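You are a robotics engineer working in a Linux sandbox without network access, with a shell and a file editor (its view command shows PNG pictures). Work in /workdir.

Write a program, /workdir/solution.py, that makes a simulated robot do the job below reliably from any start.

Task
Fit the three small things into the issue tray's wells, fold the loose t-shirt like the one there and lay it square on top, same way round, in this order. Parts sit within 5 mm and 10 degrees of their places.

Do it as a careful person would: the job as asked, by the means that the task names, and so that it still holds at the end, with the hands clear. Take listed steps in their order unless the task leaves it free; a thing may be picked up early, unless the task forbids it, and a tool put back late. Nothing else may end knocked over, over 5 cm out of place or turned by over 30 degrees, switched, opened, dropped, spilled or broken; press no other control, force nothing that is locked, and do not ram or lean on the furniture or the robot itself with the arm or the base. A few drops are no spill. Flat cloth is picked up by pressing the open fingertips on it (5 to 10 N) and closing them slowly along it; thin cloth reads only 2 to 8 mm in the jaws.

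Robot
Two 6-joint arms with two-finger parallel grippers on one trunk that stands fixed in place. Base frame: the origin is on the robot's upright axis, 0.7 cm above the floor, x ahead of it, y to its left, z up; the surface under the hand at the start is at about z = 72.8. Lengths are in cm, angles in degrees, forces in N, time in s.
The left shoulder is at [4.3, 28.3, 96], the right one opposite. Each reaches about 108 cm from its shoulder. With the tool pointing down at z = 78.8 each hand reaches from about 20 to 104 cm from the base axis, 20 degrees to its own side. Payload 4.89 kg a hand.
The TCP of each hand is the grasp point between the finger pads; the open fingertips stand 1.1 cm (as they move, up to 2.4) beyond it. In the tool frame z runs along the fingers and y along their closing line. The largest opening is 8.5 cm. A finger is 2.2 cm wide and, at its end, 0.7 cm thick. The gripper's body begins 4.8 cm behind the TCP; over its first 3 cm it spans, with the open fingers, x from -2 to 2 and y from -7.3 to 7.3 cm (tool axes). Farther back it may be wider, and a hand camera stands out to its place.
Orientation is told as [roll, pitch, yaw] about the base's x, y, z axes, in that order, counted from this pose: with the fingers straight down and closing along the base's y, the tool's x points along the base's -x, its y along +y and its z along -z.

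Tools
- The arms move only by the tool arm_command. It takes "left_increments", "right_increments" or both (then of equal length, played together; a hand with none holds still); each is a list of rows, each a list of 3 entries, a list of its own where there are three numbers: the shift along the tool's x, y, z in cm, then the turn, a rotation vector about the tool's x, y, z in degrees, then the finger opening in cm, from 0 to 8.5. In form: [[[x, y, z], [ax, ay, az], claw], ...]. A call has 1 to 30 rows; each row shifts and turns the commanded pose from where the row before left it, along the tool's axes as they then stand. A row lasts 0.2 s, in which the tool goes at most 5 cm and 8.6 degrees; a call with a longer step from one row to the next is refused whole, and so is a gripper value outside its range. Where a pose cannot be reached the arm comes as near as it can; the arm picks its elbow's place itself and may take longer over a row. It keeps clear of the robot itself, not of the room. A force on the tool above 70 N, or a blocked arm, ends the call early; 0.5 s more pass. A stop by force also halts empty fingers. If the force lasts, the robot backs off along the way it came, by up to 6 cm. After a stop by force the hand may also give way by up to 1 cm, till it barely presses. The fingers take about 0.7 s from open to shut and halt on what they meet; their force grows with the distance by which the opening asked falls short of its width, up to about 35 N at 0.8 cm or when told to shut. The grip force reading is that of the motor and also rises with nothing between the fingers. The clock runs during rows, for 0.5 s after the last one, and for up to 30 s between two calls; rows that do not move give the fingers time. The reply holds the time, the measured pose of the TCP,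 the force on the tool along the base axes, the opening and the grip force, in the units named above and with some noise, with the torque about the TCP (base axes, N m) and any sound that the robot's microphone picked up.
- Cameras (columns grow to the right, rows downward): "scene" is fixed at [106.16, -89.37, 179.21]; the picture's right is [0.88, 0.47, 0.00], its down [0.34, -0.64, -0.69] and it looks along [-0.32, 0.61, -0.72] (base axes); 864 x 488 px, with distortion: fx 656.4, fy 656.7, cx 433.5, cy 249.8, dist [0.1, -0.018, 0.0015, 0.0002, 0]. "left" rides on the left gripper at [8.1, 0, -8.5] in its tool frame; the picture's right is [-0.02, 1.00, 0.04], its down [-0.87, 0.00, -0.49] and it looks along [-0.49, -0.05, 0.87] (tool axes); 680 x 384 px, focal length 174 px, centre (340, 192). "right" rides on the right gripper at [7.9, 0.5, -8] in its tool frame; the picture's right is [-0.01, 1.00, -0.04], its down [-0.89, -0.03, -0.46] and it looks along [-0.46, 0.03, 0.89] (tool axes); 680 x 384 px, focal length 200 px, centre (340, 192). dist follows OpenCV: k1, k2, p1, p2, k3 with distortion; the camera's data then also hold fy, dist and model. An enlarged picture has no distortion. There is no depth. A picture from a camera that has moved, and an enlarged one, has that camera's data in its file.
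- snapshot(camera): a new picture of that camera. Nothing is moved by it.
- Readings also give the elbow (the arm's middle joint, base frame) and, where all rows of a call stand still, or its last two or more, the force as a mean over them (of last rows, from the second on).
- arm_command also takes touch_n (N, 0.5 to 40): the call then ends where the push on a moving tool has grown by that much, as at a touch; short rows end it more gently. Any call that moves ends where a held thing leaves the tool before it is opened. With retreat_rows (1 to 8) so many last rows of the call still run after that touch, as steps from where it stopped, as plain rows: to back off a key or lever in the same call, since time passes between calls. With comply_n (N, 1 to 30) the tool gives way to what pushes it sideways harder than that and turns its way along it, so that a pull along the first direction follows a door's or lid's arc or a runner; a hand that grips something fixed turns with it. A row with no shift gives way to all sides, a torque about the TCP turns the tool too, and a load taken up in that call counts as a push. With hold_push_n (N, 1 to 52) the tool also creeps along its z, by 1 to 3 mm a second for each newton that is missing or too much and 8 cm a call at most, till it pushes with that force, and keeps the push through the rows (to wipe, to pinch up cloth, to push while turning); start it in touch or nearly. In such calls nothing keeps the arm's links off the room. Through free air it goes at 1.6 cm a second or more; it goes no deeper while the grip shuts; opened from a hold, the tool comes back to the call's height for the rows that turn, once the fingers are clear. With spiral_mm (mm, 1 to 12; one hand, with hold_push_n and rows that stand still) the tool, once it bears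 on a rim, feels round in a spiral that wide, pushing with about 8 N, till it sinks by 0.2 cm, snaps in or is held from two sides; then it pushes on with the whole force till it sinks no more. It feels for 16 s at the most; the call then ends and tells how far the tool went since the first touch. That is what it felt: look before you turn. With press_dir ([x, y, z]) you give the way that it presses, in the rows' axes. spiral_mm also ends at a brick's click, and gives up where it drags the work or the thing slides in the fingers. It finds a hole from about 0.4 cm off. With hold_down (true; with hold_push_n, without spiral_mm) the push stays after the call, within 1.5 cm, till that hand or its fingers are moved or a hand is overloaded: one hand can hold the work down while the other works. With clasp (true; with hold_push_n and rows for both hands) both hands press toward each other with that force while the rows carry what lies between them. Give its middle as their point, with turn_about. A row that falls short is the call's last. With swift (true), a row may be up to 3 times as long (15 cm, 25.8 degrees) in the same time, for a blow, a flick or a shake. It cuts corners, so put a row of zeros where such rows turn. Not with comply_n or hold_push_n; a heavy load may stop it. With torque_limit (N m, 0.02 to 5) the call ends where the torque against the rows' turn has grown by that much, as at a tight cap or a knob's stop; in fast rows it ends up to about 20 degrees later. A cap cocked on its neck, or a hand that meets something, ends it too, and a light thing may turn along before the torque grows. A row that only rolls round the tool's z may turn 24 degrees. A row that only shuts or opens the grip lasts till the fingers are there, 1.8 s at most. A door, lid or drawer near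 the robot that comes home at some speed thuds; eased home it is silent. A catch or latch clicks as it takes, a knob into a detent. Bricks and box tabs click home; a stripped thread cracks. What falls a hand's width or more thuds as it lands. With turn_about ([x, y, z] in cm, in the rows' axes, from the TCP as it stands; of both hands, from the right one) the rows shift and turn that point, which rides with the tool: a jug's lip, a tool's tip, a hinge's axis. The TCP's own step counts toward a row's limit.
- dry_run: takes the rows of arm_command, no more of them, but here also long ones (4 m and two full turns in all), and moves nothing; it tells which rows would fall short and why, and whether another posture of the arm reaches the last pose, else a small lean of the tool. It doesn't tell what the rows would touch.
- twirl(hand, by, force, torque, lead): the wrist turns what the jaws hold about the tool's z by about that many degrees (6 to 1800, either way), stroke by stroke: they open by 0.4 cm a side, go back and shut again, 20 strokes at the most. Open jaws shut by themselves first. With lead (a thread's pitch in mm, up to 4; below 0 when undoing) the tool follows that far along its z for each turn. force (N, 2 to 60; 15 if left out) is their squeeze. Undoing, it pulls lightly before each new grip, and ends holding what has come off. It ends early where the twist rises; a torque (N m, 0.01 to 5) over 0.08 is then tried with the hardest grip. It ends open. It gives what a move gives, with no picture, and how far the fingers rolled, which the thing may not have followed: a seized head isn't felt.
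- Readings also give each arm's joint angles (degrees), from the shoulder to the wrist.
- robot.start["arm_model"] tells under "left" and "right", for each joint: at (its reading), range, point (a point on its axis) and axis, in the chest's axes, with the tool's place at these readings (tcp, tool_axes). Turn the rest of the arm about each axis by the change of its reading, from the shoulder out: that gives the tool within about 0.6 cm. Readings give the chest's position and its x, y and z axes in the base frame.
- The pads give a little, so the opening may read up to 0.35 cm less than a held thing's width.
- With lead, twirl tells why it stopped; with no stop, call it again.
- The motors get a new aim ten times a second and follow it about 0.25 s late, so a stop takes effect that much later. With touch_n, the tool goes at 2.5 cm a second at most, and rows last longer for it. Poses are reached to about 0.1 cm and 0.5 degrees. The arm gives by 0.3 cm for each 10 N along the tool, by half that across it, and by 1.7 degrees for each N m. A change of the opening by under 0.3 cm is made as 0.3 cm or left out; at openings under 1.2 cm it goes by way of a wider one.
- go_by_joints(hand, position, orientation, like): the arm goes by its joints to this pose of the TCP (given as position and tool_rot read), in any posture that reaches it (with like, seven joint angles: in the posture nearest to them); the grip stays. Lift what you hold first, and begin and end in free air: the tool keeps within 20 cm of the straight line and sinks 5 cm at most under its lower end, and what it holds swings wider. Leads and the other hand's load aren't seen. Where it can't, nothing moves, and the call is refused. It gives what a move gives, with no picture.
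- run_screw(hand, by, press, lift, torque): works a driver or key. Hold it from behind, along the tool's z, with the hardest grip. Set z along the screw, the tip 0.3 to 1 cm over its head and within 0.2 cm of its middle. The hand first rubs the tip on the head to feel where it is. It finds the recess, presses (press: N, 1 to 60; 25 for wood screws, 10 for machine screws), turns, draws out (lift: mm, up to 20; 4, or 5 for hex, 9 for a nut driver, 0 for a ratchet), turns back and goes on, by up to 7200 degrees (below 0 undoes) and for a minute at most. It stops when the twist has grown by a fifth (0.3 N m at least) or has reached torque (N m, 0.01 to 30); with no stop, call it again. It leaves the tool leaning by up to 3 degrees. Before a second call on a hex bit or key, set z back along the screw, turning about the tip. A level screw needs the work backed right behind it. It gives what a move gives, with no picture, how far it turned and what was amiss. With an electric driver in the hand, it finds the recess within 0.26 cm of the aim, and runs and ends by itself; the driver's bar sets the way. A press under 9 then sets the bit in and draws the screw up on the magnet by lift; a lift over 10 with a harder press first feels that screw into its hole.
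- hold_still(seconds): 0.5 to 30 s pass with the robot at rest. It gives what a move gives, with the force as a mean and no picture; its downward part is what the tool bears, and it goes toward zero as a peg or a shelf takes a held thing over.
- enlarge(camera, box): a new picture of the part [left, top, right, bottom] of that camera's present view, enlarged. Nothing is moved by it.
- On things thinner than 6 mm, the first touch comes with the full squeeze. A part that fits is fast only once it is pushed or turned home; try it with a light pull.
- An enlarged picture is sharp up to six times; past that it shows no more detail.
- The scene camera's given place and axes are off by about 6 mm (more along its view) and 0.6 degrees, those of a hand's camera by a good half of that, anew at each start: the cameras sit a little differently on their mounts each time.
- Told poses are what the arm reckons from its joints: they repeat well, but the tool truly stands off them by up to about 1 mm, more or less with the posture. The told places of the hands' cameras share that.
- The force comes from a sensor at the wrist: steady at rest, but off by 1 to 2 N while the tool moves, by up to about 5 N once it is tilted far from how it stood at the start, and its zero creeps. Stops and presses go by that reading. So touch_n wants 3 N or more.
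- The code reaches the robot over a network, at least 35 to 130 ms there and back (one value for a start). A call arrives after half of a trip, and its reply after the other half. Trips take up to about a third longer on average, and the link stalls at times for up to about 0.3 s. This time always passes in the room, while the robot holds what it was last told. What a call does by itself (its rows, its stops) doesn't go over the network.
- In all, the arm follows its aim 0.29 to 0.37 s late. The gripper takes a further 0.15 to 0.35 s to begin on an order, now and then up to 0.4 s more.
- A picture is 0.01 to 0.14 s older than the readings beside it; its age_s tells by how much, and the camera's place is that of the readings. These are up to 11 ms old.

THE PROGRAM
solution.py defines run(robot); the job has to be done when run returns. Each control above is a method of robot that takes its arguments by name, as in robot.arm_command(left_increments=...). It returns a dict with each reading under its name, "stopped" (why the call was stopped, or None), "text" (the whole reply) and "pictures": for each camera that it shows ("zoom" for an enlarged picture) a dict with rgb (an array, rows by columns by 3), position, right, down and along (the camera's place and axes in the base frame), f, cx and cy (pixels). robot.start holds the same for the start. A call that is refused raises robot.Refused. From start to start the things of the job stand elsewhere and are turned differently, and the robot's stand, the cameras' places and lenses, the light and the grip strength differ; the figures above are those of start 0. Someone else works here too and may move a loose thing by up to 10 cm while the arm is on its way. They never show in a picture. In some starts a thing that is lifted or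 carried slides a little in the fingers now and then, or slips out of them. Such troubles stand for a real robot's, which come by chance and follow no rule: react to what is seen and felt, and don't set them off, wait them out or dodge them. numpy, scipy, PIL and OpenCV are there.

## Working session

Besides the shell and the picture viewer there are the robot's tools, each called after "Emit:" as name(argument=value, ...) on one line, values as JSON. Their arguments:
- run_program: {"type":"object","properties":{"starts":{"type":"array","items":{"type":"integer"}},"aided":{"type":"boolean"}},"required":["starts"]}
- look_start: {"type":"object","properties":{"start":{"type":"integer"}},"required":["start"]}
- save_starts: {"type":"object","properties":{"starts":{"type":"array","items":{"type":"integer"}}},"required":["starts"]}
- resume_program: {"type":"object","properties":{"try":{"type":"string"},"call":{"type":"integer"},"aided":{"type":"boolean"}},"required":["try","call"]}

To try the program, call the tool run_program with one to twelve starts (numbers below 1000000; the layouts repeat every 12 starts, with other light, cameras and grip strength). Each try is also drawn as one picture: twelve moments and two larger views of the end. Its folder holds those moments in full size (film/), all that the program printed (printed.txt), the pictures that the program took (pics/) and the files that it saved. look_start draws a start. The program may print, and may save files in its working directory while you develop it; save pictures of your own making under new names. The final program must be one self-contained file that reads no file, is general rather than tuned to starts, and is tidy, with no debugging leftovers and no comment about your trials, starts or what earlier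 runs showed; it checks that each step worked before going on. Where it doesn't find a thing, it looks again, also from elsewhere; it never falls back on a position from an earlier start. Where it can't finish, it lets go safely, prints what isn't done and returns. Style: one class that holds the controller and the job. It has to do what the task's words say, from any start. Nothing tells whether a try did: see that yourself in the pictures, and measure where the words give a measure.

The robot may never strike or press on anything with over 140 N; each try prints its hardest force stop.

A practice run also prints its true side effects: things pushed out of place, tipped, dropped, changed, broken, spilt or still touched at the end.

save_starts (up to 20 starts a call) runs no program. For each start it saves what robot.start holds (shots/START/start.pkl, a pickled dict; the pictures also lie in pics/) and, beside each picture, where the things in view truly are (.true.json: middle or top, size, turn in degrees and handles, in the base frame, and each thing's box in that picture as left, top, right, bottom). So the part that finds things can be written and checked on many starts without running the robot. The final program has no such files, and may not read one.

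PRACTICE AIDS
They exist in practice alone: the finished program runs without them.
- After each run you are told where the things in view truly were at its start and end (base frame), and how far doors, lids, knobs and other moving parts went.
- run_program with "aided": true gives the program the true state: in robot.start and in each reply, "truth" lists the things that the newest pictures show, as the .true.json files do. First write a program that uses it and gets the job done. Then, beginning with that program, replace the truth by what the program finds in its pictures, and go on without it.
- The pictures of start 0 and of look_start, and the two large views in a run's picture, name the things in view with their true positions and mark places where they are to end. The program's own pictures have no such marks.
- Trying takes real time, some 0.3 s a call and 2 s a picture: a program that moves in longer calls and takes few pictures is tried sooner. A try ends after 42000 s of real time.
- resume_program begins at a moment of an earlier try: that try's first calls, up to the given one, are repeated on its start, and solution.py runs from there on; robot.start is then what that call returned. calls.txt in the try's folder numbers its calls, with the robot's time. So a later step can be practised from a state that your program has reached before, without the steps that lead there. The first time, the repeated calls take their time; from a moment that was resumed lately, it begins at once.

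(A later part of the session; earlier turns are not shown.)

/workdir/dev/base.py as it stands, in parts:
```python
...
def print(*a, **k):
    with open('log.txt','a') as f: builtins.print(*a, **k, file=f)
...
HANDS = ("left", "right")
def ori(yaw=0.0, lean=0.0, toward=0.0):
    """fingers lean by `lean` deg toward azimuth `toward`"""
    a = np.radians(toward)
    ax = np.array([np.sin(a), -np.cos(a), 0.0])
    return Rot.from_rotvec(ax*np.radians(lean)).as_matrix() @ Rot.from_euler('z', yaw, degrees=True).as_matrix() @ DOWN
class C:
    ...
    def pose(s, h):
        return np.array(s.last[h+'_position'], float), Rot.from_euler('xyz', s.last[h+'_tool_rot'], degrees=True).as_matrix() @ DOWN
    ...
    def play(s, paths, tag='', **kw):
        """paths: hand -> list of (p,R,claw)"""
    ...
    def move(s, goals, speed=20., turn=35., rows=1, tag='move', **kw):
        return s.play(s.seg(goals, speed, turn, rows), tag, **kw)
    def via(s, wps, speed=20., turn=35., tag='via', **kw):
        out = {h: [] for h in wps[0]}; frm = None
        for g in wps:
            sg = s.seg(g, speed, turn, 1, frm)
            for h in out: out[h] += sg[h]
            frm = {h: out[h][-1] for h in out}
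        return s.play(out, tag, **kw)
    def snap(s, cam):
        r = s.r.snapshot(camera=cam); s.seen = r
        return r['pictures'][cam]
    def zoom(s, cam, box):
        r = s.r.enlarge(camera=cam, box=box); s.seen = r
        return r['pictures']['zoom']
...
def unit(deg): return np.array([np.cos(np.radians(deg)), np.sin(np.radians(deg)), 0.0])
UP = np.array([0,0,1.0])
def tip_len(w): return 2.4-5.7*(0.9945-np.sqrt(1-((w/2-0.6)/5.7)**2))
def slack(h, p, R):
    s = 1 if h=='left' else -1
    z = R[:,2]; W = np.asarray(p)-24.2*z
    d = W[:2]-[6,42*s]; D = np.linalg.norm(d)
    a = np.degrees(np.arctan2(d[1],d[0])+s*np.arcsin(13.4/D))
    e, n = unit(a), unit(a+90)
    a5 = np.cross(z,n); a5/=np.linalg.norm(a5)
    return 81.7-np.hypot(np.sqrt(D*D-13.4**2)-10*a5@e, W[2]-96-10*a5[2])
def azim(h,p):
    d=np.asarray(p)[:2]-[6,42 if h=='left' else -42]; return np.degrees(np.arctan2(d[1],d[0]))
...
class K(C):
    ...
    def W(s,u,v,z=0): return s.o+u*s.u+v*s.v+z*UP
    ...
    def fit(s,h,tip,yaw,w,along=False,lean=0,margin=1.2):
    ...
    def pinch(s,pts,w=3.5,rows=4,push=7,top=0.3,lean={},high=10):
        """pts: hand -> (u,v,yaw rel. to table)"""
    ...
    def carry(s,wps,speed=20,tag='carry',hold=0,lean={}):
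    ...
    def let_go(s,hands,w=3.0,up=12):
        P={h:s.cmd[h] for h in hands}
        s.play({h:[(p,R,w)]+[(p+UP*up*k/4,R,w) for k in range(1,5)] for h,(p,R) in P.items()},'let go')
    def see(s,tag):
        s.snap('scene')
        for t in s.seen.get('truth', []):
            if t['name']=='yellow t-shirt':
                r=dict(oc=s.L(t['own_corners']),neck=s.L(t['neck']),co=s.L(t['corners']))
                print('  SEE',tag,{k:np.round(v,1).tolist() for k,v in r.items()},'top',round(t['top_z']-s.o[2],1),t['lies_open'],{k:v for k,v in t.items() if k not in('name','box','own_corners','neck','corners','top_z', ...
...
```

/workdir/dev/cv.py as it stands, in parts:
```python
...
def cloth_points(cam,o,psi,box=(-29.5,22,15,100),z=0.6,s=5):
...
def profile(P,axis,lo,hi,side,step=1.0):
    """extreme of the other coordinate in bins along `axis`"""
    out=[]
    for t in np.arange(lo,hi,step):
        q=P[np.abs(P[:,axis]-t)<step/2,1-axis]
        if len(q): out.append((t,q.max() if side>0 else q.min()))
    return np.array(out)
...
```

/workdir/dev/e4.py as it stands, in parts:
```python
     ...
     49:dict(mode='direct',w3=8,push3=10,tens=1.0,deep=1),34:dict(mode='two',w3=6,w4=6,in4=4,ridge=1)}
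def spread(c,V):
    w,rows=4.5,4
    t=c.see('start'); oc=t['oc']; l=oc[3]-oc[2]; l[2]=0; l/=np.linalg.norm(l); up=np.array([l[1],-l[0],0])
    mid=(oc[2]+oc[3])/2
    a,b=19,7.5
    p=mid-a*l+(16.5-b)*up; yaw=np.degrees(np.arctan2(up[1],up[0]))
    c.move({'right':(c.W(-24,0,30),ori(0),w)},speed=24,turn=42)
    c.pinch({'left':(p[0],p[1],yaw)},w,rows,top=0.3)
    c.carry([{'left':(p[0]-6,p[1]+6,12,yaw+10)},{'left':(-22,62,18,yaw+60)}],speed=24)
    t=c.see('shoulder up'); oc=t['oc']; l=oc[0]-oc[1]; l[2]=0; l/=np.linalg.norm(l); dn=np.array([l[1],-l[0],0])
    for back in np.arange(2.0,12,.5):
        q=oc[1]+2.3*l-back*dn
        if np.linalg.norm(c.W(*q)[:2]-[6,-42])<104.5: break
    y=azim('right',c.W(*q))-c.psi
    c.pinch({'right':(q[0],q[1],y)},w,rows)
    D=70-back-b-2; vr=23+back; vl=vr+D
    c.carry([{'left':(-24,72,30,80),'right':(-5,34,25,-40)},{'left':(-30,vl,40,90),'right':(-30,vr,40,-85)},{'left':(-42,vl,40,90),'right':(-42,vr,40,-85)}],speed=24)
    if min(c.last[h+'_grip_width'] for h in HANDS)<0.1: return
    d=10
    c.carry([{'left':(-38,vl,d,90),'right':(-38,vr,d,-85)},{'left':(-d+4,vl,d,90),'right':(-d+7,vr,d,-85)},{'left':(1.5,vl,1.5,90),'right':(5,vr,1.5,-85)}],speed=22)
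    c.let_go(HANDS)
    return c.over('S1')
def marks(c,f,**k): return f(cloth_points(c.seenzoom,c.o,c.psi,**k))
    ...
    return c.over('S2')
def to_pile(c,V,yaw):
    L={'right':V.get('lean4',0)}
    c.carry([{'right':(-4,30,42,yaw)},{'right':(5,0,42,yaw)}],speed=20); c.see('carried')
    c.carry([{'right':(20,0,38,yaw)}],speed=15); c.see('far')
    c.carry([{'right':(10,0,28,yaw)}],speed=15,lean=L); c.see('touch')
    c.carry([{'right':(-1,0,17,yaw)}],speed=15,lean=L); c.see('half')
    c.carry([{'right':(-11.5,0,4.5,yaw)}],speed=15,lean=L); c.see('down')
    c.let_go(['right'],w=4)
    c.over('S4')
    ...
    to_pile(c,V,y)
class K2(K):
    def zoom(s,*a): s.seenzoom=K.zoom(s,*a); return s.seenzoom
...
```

View /workdir/pics/o1.png

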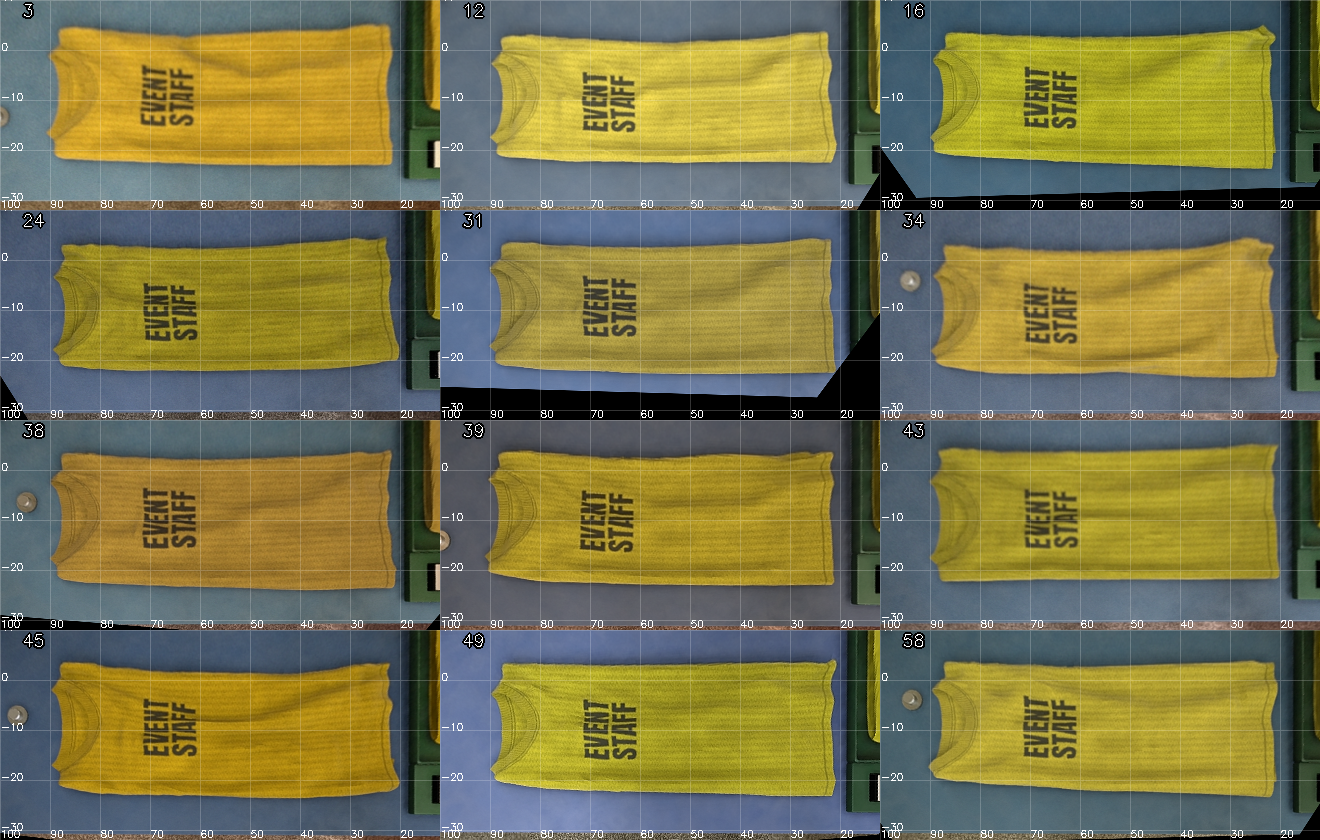

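View /workdir/pics/o.png

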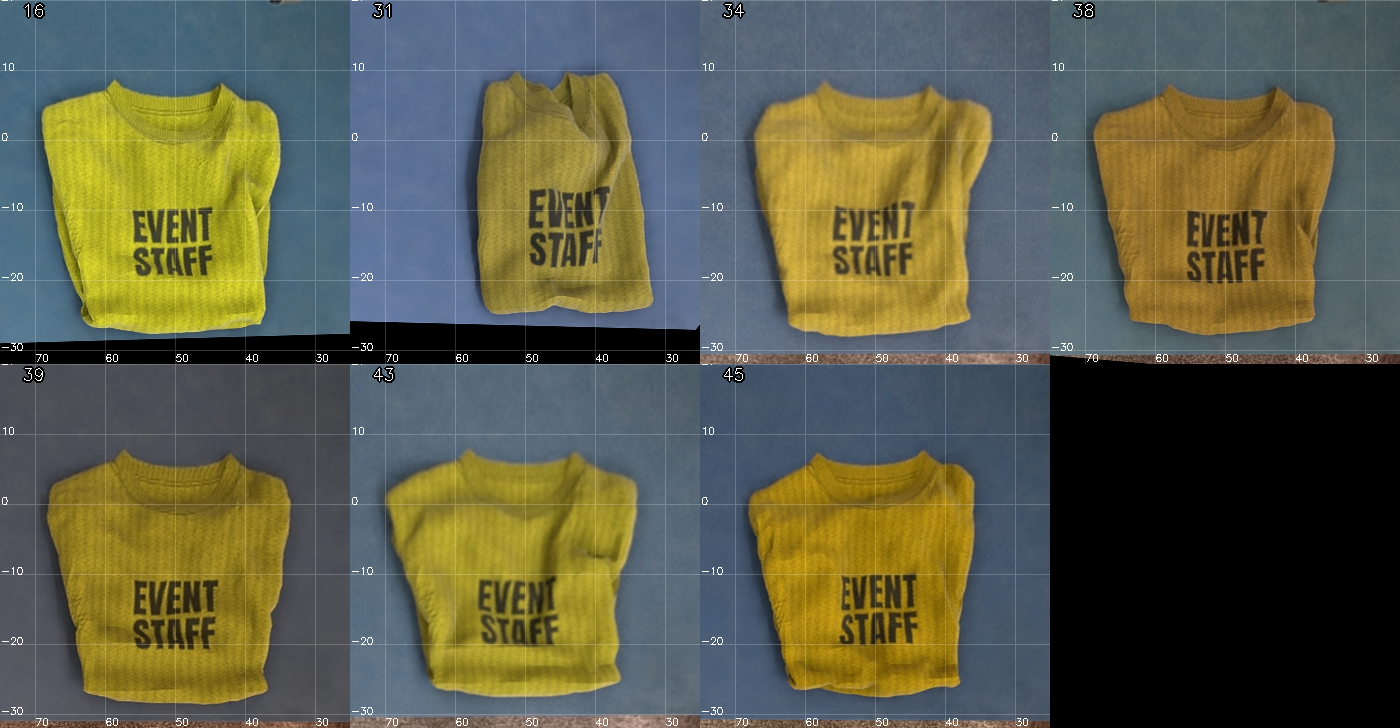

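```bash
cd /workdir && ls runs/008_start38/pics | tr '\n' ' '; grep -h SEE runs/008_start38/log.txt | cut -c1-210; python dev/sheet.py seq 008_start38 scene 7 22
```

```text
000_left.json 000_left.png 000_right.json 000_right.png 000_scene.json 000_scene.png 002_scene.json 002_scene.png 003_left.json 003_left.png 004_right.json 004_right.png 008_right.json 008_right.png 012_right.json 012_right.png 015_right.json 015_right.png 020_right.json 020_right.png 023_right.json 023_right.png 027_right.json 027_right.png 030_right.json 030_right.png 034_right.json 034_right.png 037_right.json 037_right.png 041_right.json 041_right.png 044_right.json 044_right.png 048_right.json 048_right.png 049_scene.json 049_scene.png 056_scene.json 056_scene.png 066_zoom.json 066_zoom.png 067_scene.json 067_scene.png 072_scene.json 072_scene.png 074_scene.json 074_scene.png 076_scene.json 076_scene.png 079_zoom.json 079_zoom.png 080_scene.json 080_scene.png 085_right.json 085_right.png 087_scene.json 087_scene.png 089_scene.json 089_scene.png 091_scene.json 091_scene.png 096_zoom.json 096_zoom.png 097_scene.json 097_scene.png 102_right.json 102_right.png 104_scene.json 104_scene.png 106_scene.json 106_scene.png 107_left.json 107_left.png 109_scene.json 109_scene.png 111_scene.json 111_scene.png 113_scene.json 113_scene.png 115_scene.json 115_scene.png 117_scene.json 117_scene.png 120_zoom.json 120_zoom.png 121_scene.json 121_scene.png   SEE start {'oc': [[16.6, 86.0, 0.2], [16.6, 36.3, 0.2], [-17.0, 21.5, 0.3], [10.2, 87.9, 0.3]], 'neck': [8.9, 49.4, 0.6], 'co': [[-19.5, 20.7, 0.3], [16.6, 36.3, 0.2], [16.6, 86.0, 0.2], [-14.6, 85.8, 1.3]]} 
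  SEE shoulder up {'oc': [[16.8, 84.5, 0.2], [16.1, 34.7, 0.2], [-15.5, 57.3, 4.1], [10.4, 85.7, 0.5]], 'neck': [-11.3, 67.6, 6.1], 'co': [[-20.1, 43.3, 2.7], [16.1, 34.7, 0.2], [16.8, 84.5, 0.2], [-14.5, 84.5,
  SEE S1 {'oc': [[-33.9, 19.0, -7.3], [6.2, 23.2, 2.7], [-10.9, 73.7, 0.1], [-34.1, 72.5, -21.3]], 'neck': [-17.8, 86.8, 0.2], 'co': [[-33.9, 19.0, -7.3], [7.0, 22.6, 0.2], [1.1, 84.8, 1.7], [-31.2, 85.3, 0.3]]
  SEE up {'oc': [[2.7, 20.3, 19.9], [7.1, 22.0, 45.8], [6.5, 77.2, 33.1], [2.9, 74.2, 7.4]], 'neck': [5.9, 87.3, 42.9], 'co': [[2.1, 20.5, 22.5], [7.1, 22.0, 45.8], [7.0, 89.7, 35.2], [4.6, 89.4, 50.7]]} top 56
  SEE flap laid {'oc': [[-16.8, 20.2, 0.1], [-22.0, 22.1, 16.7], [-23.6, 77.0, 3.9], [-3.6, 74.1, 0.4]], 'neck': [-25.5, 87.2, 14.1], 'co': [[-14.0, 20.1, 0.2], [-2.6, 73.2, 0.3], [-27.0, 88.9, 21.9], [-25.7, 2
  SEE laid {'oc': [[-15.3, 20.4, 0.1], [-3.3, 22.6, 0.1], [-18.8, 77.0, 0.8], [-1.4, 74.0, 0.1]], 'neck': [-9.7, 87.4, 0.1], 'co': [[-23.5, 20.7, 0.1], [2.4, 22.5, 1.5], [1.4, 87.1, 1.6], [-21.5, 87.2, 0.8]]} t
  SEE S2 {'oc': [[-15.3, 20.4, 0.1], [-3.3, 22.6, 0.1], [-18.9, 77.0, 0.7], [-1.5, 73.9, 0.1]], 'neck': [-10.0, 87.5, 0.2], 'co': [[-23.5, 20.7, 0.1], [3.4, 22.7, 2.5], [3.2, 86.7, 1.4], [-21.6, 87.2, 0.7]]} to
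  SEE lift1 {'oc': [[-16.6, 30.0, 0.1], [-5.1, 31.5, 0.1], [-18.4, 67.9, 0.5], [-1.5, 62.5, 0.2]], 'neck': [-9.1, 78.2, 0.1], 'co': [[1.8, 30.6, 1.5], [3.9, 77.1, 1.3], [-20.6, 78.4, 0.7], [-24.9, 30.7, 0.2]]} 
  SEE lift2 {'oc': [[-20.0, 53.5, 6.0], [3.0, 53.1, 7.3], [-9.0, 56.4, 12.2], [-8.2, 54.8, 14.6]], 'neck': [-8.9, 56.8, 7.3], 'co': [[3.4, 47.4, 9.0], [6.4, 58.5, 9.9], [-23.1, 58.6, 12.0], [-24.9, 48.6, 8.1]]}
  SEE turned {'oc': [[10.3, 64.3, 4.3], [12.1, 41.9, 5.8], [11.7, 52.8, 12.5], [10.5, 51.5, 11.2]], 'neck': [14.4, 50.3, 5.7], 'co': [[5.8, 38.2, 25.5], [14.3, 36.9, 6.7], [15.5, 67.4, 9.7], [4.5, 65.0, 6.0]]} 
  SEE S3 {'oc': [[3.2, 67.0, 0.8], [3.6, 41.4, 0.8], [-1.4, 52.5, 0.9], [-1.0, 52.4, 0.6]], 'neck': [6.9, 49.3, 0.1], 'co': [[4.7, 34.6, 1.1], [3.6, 67.2, 1.1], [-25.1, 63.0, 3.0], [-25.1, 37.6, 0.7]]} top 4.6 
  SEE lift3 {'oc': [[-4.5, 66.8, 0.8], [-4.1, 41.5, 0.8], [-8.7, 52.7, 0.9], [-8.3, 52.4, 0.5]], 'neck': [-0.5, 49.3, 0.1], 'co': [[-3.5, 34.8, 0.6], [-4.1, 67.2, 1.0], [-27.3, 61.7, 15.5], [-29.1, 40.2, 13.3]]
  SEE lift4 {'oc': [[-22.1, 55.7, 9.0], [-14.2, 48.9, 11.8], [-14.3, 52.5, 19.0], [-16.1, 53.8, 13.0]], 'neck': [-8.2, 52.3, 12.9], 'co': [[-12.9, 40.7, 12.5], [-7.9, 60.5, 14.8], [-20.2, 61.0, 39.0], [-25.3, 4
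  SEE carried {'oc': [[1.1, 1.4, 10.1], [8.9, -5.7, 11.1], [4.8, 1.6, 17.6], [6.4, 6.6, 11.1]], 'neck': [10.9, 0.9, 13.2], 'co': [[12.8, -10.7, 14.2], [15.4, 7.1, 16.2], [0.3, 8.7, 33.8], [-3.2, -7.2, 37.9]]} t
  SEE far {'oc': [[20.2, 0.4, 6.5], [26.3, -4.9, 7.6], [22.7, 2.2, 13.9], [20.5, 7.1, 7.2]], 'neck': [29.4, 2.3, 10.9], 'co': [[29.5, -10.7, 11.4], [29.0, 10.1, 12.3], [15.3, 8.3, 31.4], [12.1, -5.9, 31.9]]} to
  SEE touch {'oc': [[15.2, 0.3, 2.4], [19.4, -6.0, 3.1], [13.6, 1.7, 4.2], [16.9, 7.7, 2.4]], 'neck': [20.2, 1.0, 2.6], 'co': [[19.0, -12.3, 2.1], [18.8, 14.2, 3.0], [12.6, 13.6, 4.8], [1.6, -5.6, 23.2]]} top 3
  SEE half {'oc': [[15.2, 0.3, 2.7], [19.5, -6.2, 3.3], [13.3, 1.7, 4.1], [16.9, 7.7, 2.4]], 'neck': [19.9, 0.9, 3.5], 'co': [[20.9, -11.9, 4.6], [18.5, 14.2, 3.4], [-1.1, 10.3, 6.5], [-7.5, -5.8, 10.5]]} top 2
  SEE down {'oc': [[14.5, 0.9, 2.8], [16.0, -5.9, 4.4], [11.4, 1.8, 4.5], [16.0, 8.4, 2.4]], 'neck': [16.5, 3.0, 7.6], 'co': [[16.9, -13.3, 2.7], [16.4, 14.8, 3.1], [-7.8, 11.3, 3.7], [-12.5, -7.6, 4.6]]} top 1
  SEE S4 {'oc': [[14.6, 0.8, 2.8], [16.3, -6.1, 4.2], [11.6, 1.8, 4.5], [16.1, 8.5, 2.4]], 'neck': [17.0, 2.8, 6.9], 'co': [[-12.4, -7.6, 4.8], [17.0, -13.4, 2.5], [16.6, 15.0, 3.8], [-11.4, 8.4, 4.3]]} top 9.9
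```

View /workdir/pics/o.png

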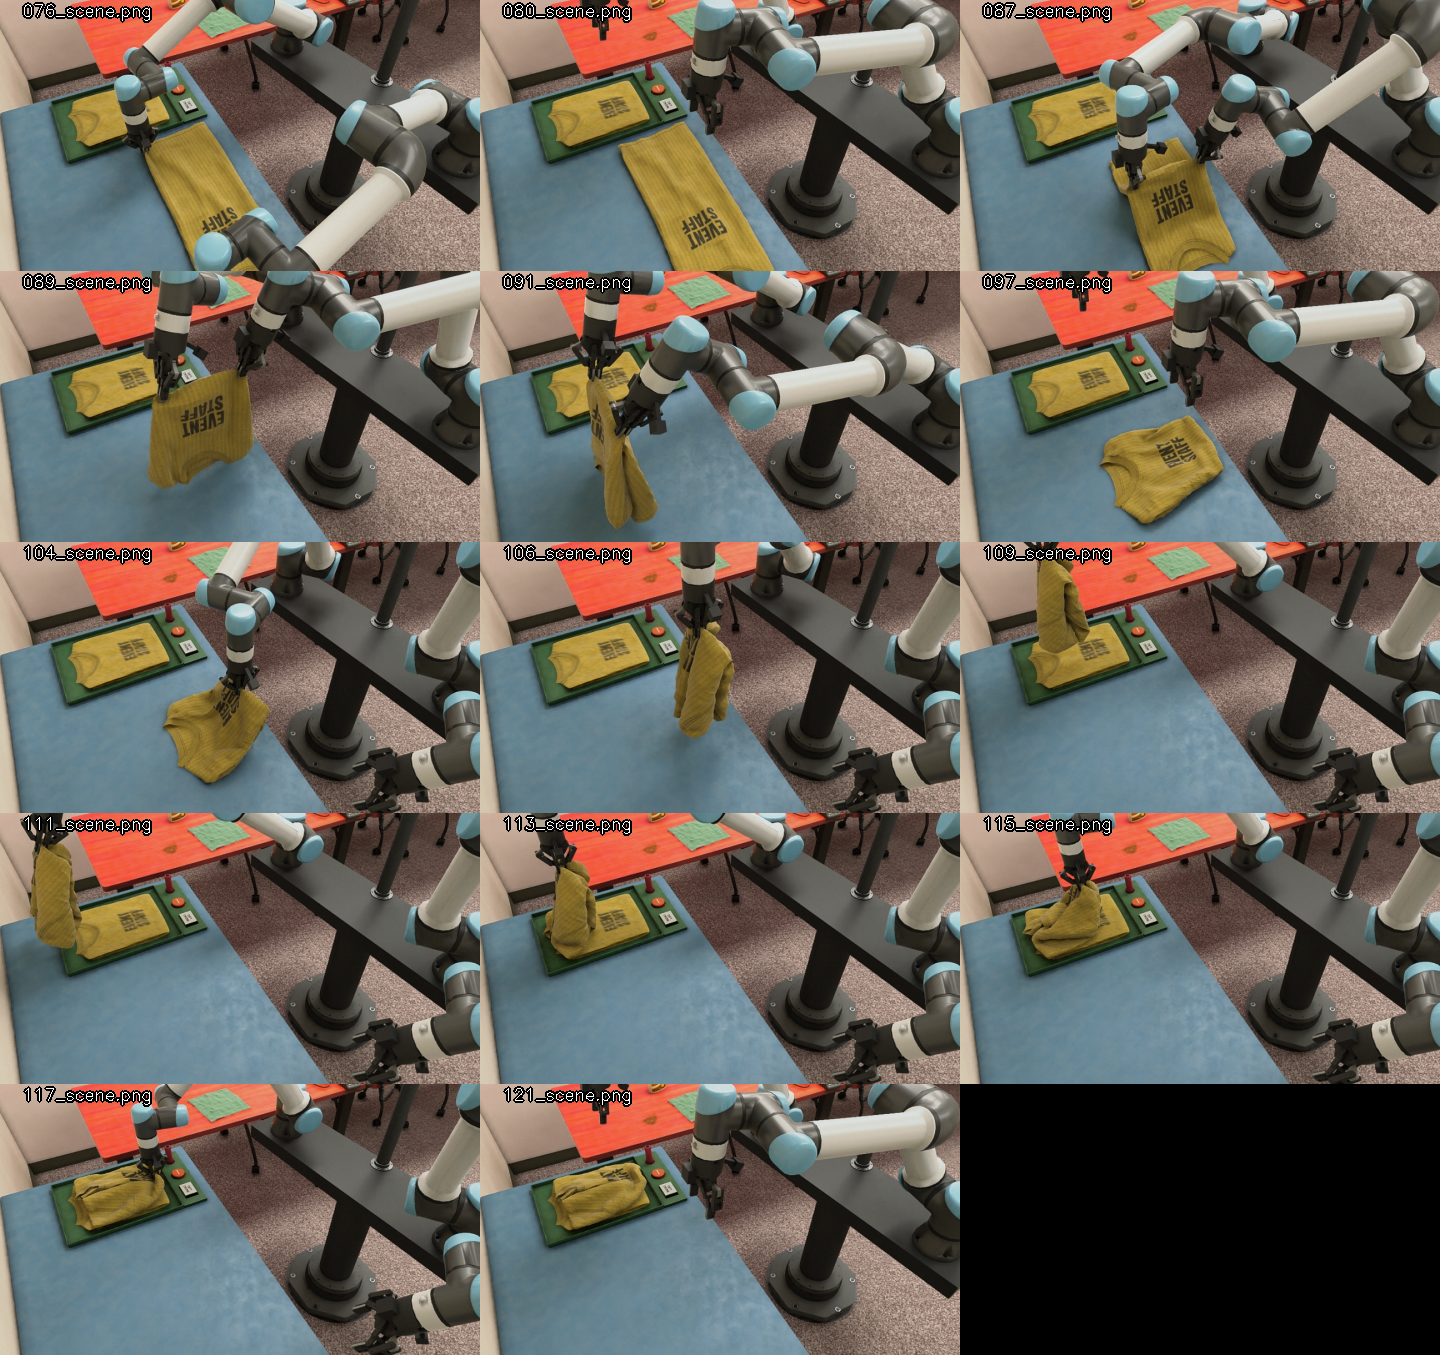

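```bash
cd /workdir && python - <<'E'
s=open('dev/e4.py').read()
head=s[s.index('def spread'):s.index('def to_pile')]
new='''VAR={38:dict(m='A',h=26,vl=59,fix='press'),3:dict(m='A',h=22,vl=61,fix='pinch'),12:dict(m='A',h=30,vl=57,fix='push',blend=20),
     24:dict(m='A',h=30,vl=58,fast=1,fix='press',zr=8),31:dict(m='A',h=26,vl=59,nostop=1,over=12,fix='pinch',blend=20),39:dict(m='A',h=18,vl=62,fix='push',zl=5),
     43:dict(m='A',h=34,vl=55,fast=1,fix='press',over=8,nat=35),
     45:dict(m='B',h=28,drag='along'),58:dict(m='B',h=25,drag='across'),16:dict(m='B',h=30,drag='scoop',nat=40),
     49:dict(m='A',h=28,vl=58,nostop=1,nat=40,fix='push',w3=4.5),34:dict(m='B',h=27,drag='edge',nat=40)}
'''+head+'''
def sweep(c,V,wps,r,speed=15,tag='sweep',swift=False):
    """wps: (uL,vL,zL,zR,angle,natural lean)"""
    out=[]
    for g in wps:
        g=np.array(g,float); d=g-c.pp
        n=max(1,int(np.ceil(max(np.linalg.norm(d[:3])+abs(np.radians(d[4]))*2*r,abs(d[3]))/(speed*.2))))
        for k in range(1,n+1):
            u,v,zl,zr,a,nat=c.pp+d*k/n; q={}
            for h,tip in (('left',c.W(u,v,zl)),('right',c.W(u+2*r*np.cos(np.radians(a)),v+2*r*np.sin(np.radians(a)),zr))):
                want=nat*unit(c.psi+a+90)[:2]; out_=unit(azim(h,tip))[:2]*(50 if tip[2]<c.o[2]+10 else 65); best=None
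                for f in np.linspace(0,1,101):
                    L=want+(out_-want)*f; l=np.linalg.norm(L); R=ori(c.psi+a,l,np.degrees(np.arctan2(L[1],L[0])))
                    p=tip-R[:,2]*2.4+UP*1.1*np.sin(np.radians(l)); s_=slack(h,p,R)
                    if best is None or s_>best[0]: best=(s_,p,R)
                    if s_>1.2: break
                if best[0]<0.2: print('UNREACH',h,c.L(tip),best[0])
                q[h]=best[1:]
            out.append(q)
        c.pp=g
    if swift: c.via(out,speed=70,turn=120,tag=tag,swift=True)
    else: c.via(out,speed=24.5,turn=42,tag=tag)
def park(c): c.move({'left':(c.W(-25,70,30),ori(-30,20,-30),8.5)},speed=24,turn=42)
def view(c,tag,v=0):
    c.move({'right':(c.W(-4,v,38),ori(c.psi,12,c.psi),8.5),'left':(c.W(-25,80,30),ori(-30,20,-30),8.5)},speed=24,turn=42,tag='over')
    c.zoom('right',[100,0,580,271]); return c.see(tag)
def half(c,V):
    far,near,hem,(e,cu,top)=marks(c,strip_marks); vm=top-35; print('strip',far(25),far(88),near(25),near(88),hem,cu,top)
    um=(far(vm)+near(vm))/2; w=V.get('w3',6); r=(far(vm)-near(vm))/2-2.5; h=V['h']; l0=38.5-h; nat=V.get('nat',0)
    c.move({'left':(c.W(um-r-6,vm+8,20),ori(c.psi,15,c.psi),w)},speed=24,turn=42)
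    c.pinch({'right':(um+r,vm,0),'left':(um-r,vm,0)},w,6,top=0.6,lean={'left':10})
    c.pp=np.array([um-r,vm,.6,.6,0,0]); u0=um-r
    if V['m']=='A':
        vl=V['vl']; zl=V.get('zl',3.8); zr=V.get('zr',5.5); b=-V.get('blend',0)
        P=[(u0,vl,h,h,0,0),(u0+5,vl-2*l0-2,h,h,0,0),(-10.5,r+2,6,6,b,nat)]
        if V.get('fast'): sweep(c,V,P,r,55,swift=True)
        elif V.get('nostop'): sweep(c,V,P,r,21)
        else:
            for p,tag in zip(P,('top','flipped',None)):
                sweep(c,V,[p],r,18)
                if tag: c.see(tag)
        c.see('lowered')
        sweep(c,V,[(-10.5,r,zl,zr,b-10,nat),(-10.5,r,zl,zr,-45,nat)],r,12); c.see('mid swing')
        sweep(c,V,[(-10.5,r,zl,zr,-75,nat),(-10.5,r,zl,4,-90,nat)],r,12); c.see('swung')
        if V.get('over'):
            k=V['over']; sweep(c,V,[(-10.5+2*r*np.sin(np.radians(k))*.7,r,zl,4,-90-k,nat),(-10.5,r,zl,4,-90,nat)],r,8); c.see('over')
        c.let_go(HANDS,w=4); t=view(c,'S4')
        dv=float(np.clip(-t['neck'][1],-8,8)); vn=t['neck'][1]*.75
        if abs(dv)<2: dv=-2
        if V['fix']=='press':
            p,R=c.fit('right',c.W(11,vn,6),c.psi,8.5,True); c.move({'right':(p,R,8.5)},speed=24,turn=42)
            c.play({'right':[(p,R,8.5)]*8+[(p+c.v*dv*.75*k/6,R,8.5) for k in range(1,7)]},'slide',hold_push_n=5,press_dir=[float(x) for x in R.T@-UP]); c.let_go(['right'],w=8.5)
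        elif V['fix']=='pinch':
            c.pinch({'right':(12,vn-9,0)},7,6,top=4); c.carry([{'right':(12,vn-9+dv*.8,4.5,0)}],speed=8); c.let_go(['right'],w=5)
        else:
            G=[c.fit('right',c.W(10,v,z),c.psi-90,8.5) for v,z in((vn+17,12),(vn+17,2.7),(vn+13+dv*.8,2.7),(vn+15+dv*.8,12))]
            c.via([{'right':(*g,8.5)} for g in G[:2]],speed=24,turn=42); c.via([{'right':(*g,8.5)} for g in G[2:]],speed=8)
        view(c,'S5')
    else:
        vc=42
        sweep(c,V,[(u0,vm,h,h,0,0)],r,20); c.see('top')
        sweep(c,V,[(11,vc+r,h,h,-90,0)],r,20); c.see('turned')
        uf=11-2*l0-2; ue=uf-(h-2)*.9
        sweep(c,V,[(uf,vc+r,h,h,-90,0)],r,18); c.see('flipped')
        sweep(c,V,[(ue,vc+r,1.3,1.3,-90,nat)],r,18); c.see('lowered')
        sweep(c,V,[(-10.5,vc+r,1.3,1.3,-90,nat)],r,10); c.see('pushed')
        c.let_go(HANDS,w=4); view(c,'S3',35)
        P=cloth_points(c.seenzoom,c.o,c.psi,box=(-20,28,19,70),z=1.5); ug=min(3,(P[:,0].max()-13)/2); ve=np.median(profile(P,0,ug-3,ug+3,-1)[:,1]); print('edge',ug,ve)
        d=V['drag']; y=0; inn=3.5
        if d=='along': y=-90; inn=2.5; c.pinch({'right':(ug,ve+inn,y)},8,6,top=1.5)
        elif d=='across': c.pinch({'right':(ug,ve+4.5,y)},7,6,top=1.5); inn=4.5
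        elif d=='edge': c.pinch({'right':(ug,ve+2.5,y)},8,6,top=1.5); inn=2.5
        if d=='scoop':
            R=ori(c.psi,45,c.psi+90)
            def at(v,z,w): return (c.W(ug,v,z)+R[:,1]*(w/2+.7)-R[:,2]*tip_len(w),R,w)
            c.via([{'right':at(ve-2,10,7)},{'right':at(ve-2,1,7)}],speed=24,turn=42)
            c.move({'right':at(ve-2,-1,7)},speed=2,touch_n=3,tag='touch'); dz=c.pose('right')[0][2]-at(ve-2,0,7)[0][2]+.25; print('dz',dz)
            c.via([{'right':at(ve-1.5,dz,7)},{'right':at(ve+3,dz,7)}],speed=10); c.see('scooped'); c.snap('right')
            c.play({'right':[at(ve+3,dz+1,7)]+[(at(ve+3,dz+1,min(7,w+2))[0],R,w) for w in(6,5,4,3,2,1,0)]+[at(ve+3,dz+1.5,0)]*2},'close'); c.see('closed')
            c.via([{'right':at(ve,5,0)},{'right':at(8,5,0)}],speed=12); c.see('rim')
            c.via([{'right':at(0,3.2,0)},{'right':at(-11,3.2,0)}],speed=12); c.see('dragged')
            c.via([{'right':at(-11,3.2,4)},{'right':at(-17,4,4)},{'right':at(-17,15,4)}],speed=12)
        else:
            c.snap('right')
            c.carry([{'right':(ug,ve,7,y)},{'right':(ug,8,7,y)}],speed=12); c.see('rim')
            c.carry([{'right':(ug,0,4.5,y)},{'right':(ug,-13.3+inn,4,y)}],speed=12); c.see('dragged')
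            c.let_go(['right'],w=6)
        view(c,'S4')
'''+s[s.index('class K2'):]
open('dev/e5.py','w').write(new)
E
cat dev/base.py dev/cv.py dev/e5.py > solution.py && python dev/fake.py 3 12 24 31 38 39 43 45 58 16 49 34
```

```text
3 ok 138.0 ['UNREACH left [112.37044663  -2.42738847  74.3       ] -18.080900583893907']
12 ok 136.4 ['UNREACH left [111.65948806  -3.09654357  73.6       ] -18.117478153842924']
24 ok 133.8 ['UNREACH left [111.65948806  -3.09654357  73.6       ] -18.117478153842924']
31 ok 137.6 ['UNREACH left [111.72144646  -0.24367646  75.1       ] -16.66012513812322']
38 ok 136.2 ['UNREACH left [110.11665513  -8.99757047  74.3       ] -19.18307675605348']
39 ok 137.4 ['UNREACH left [112.37044663  -2.42738847  74.3       ] -18.080900583893907']
43 ok 135.0 ['UNREACH left [111.72144646  -0.24367646  75.1       ] -16.66012513812322']
45 ok 143.4 ['UNREACH left [112.09238158  -4.60307996  74.        ] -19.19501418285438']
58 ok 142.8 ['UNREACH left [111.40712911  -0.99627119  73.7       ] -16.64925481537402']
16 ok 144.8 ['UNREACH left [111.83478696   2.40639143  73.4       ] -15.661731356662443']
49 ok 133.4 ['UNREACH left [110.47665929   3.76748593  75.        ] -14.344080483196322']
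34 ok 142.8 ['UNREACH left [111.40712911  -0.99627119  73.7       ] -16.64925481537402']
```

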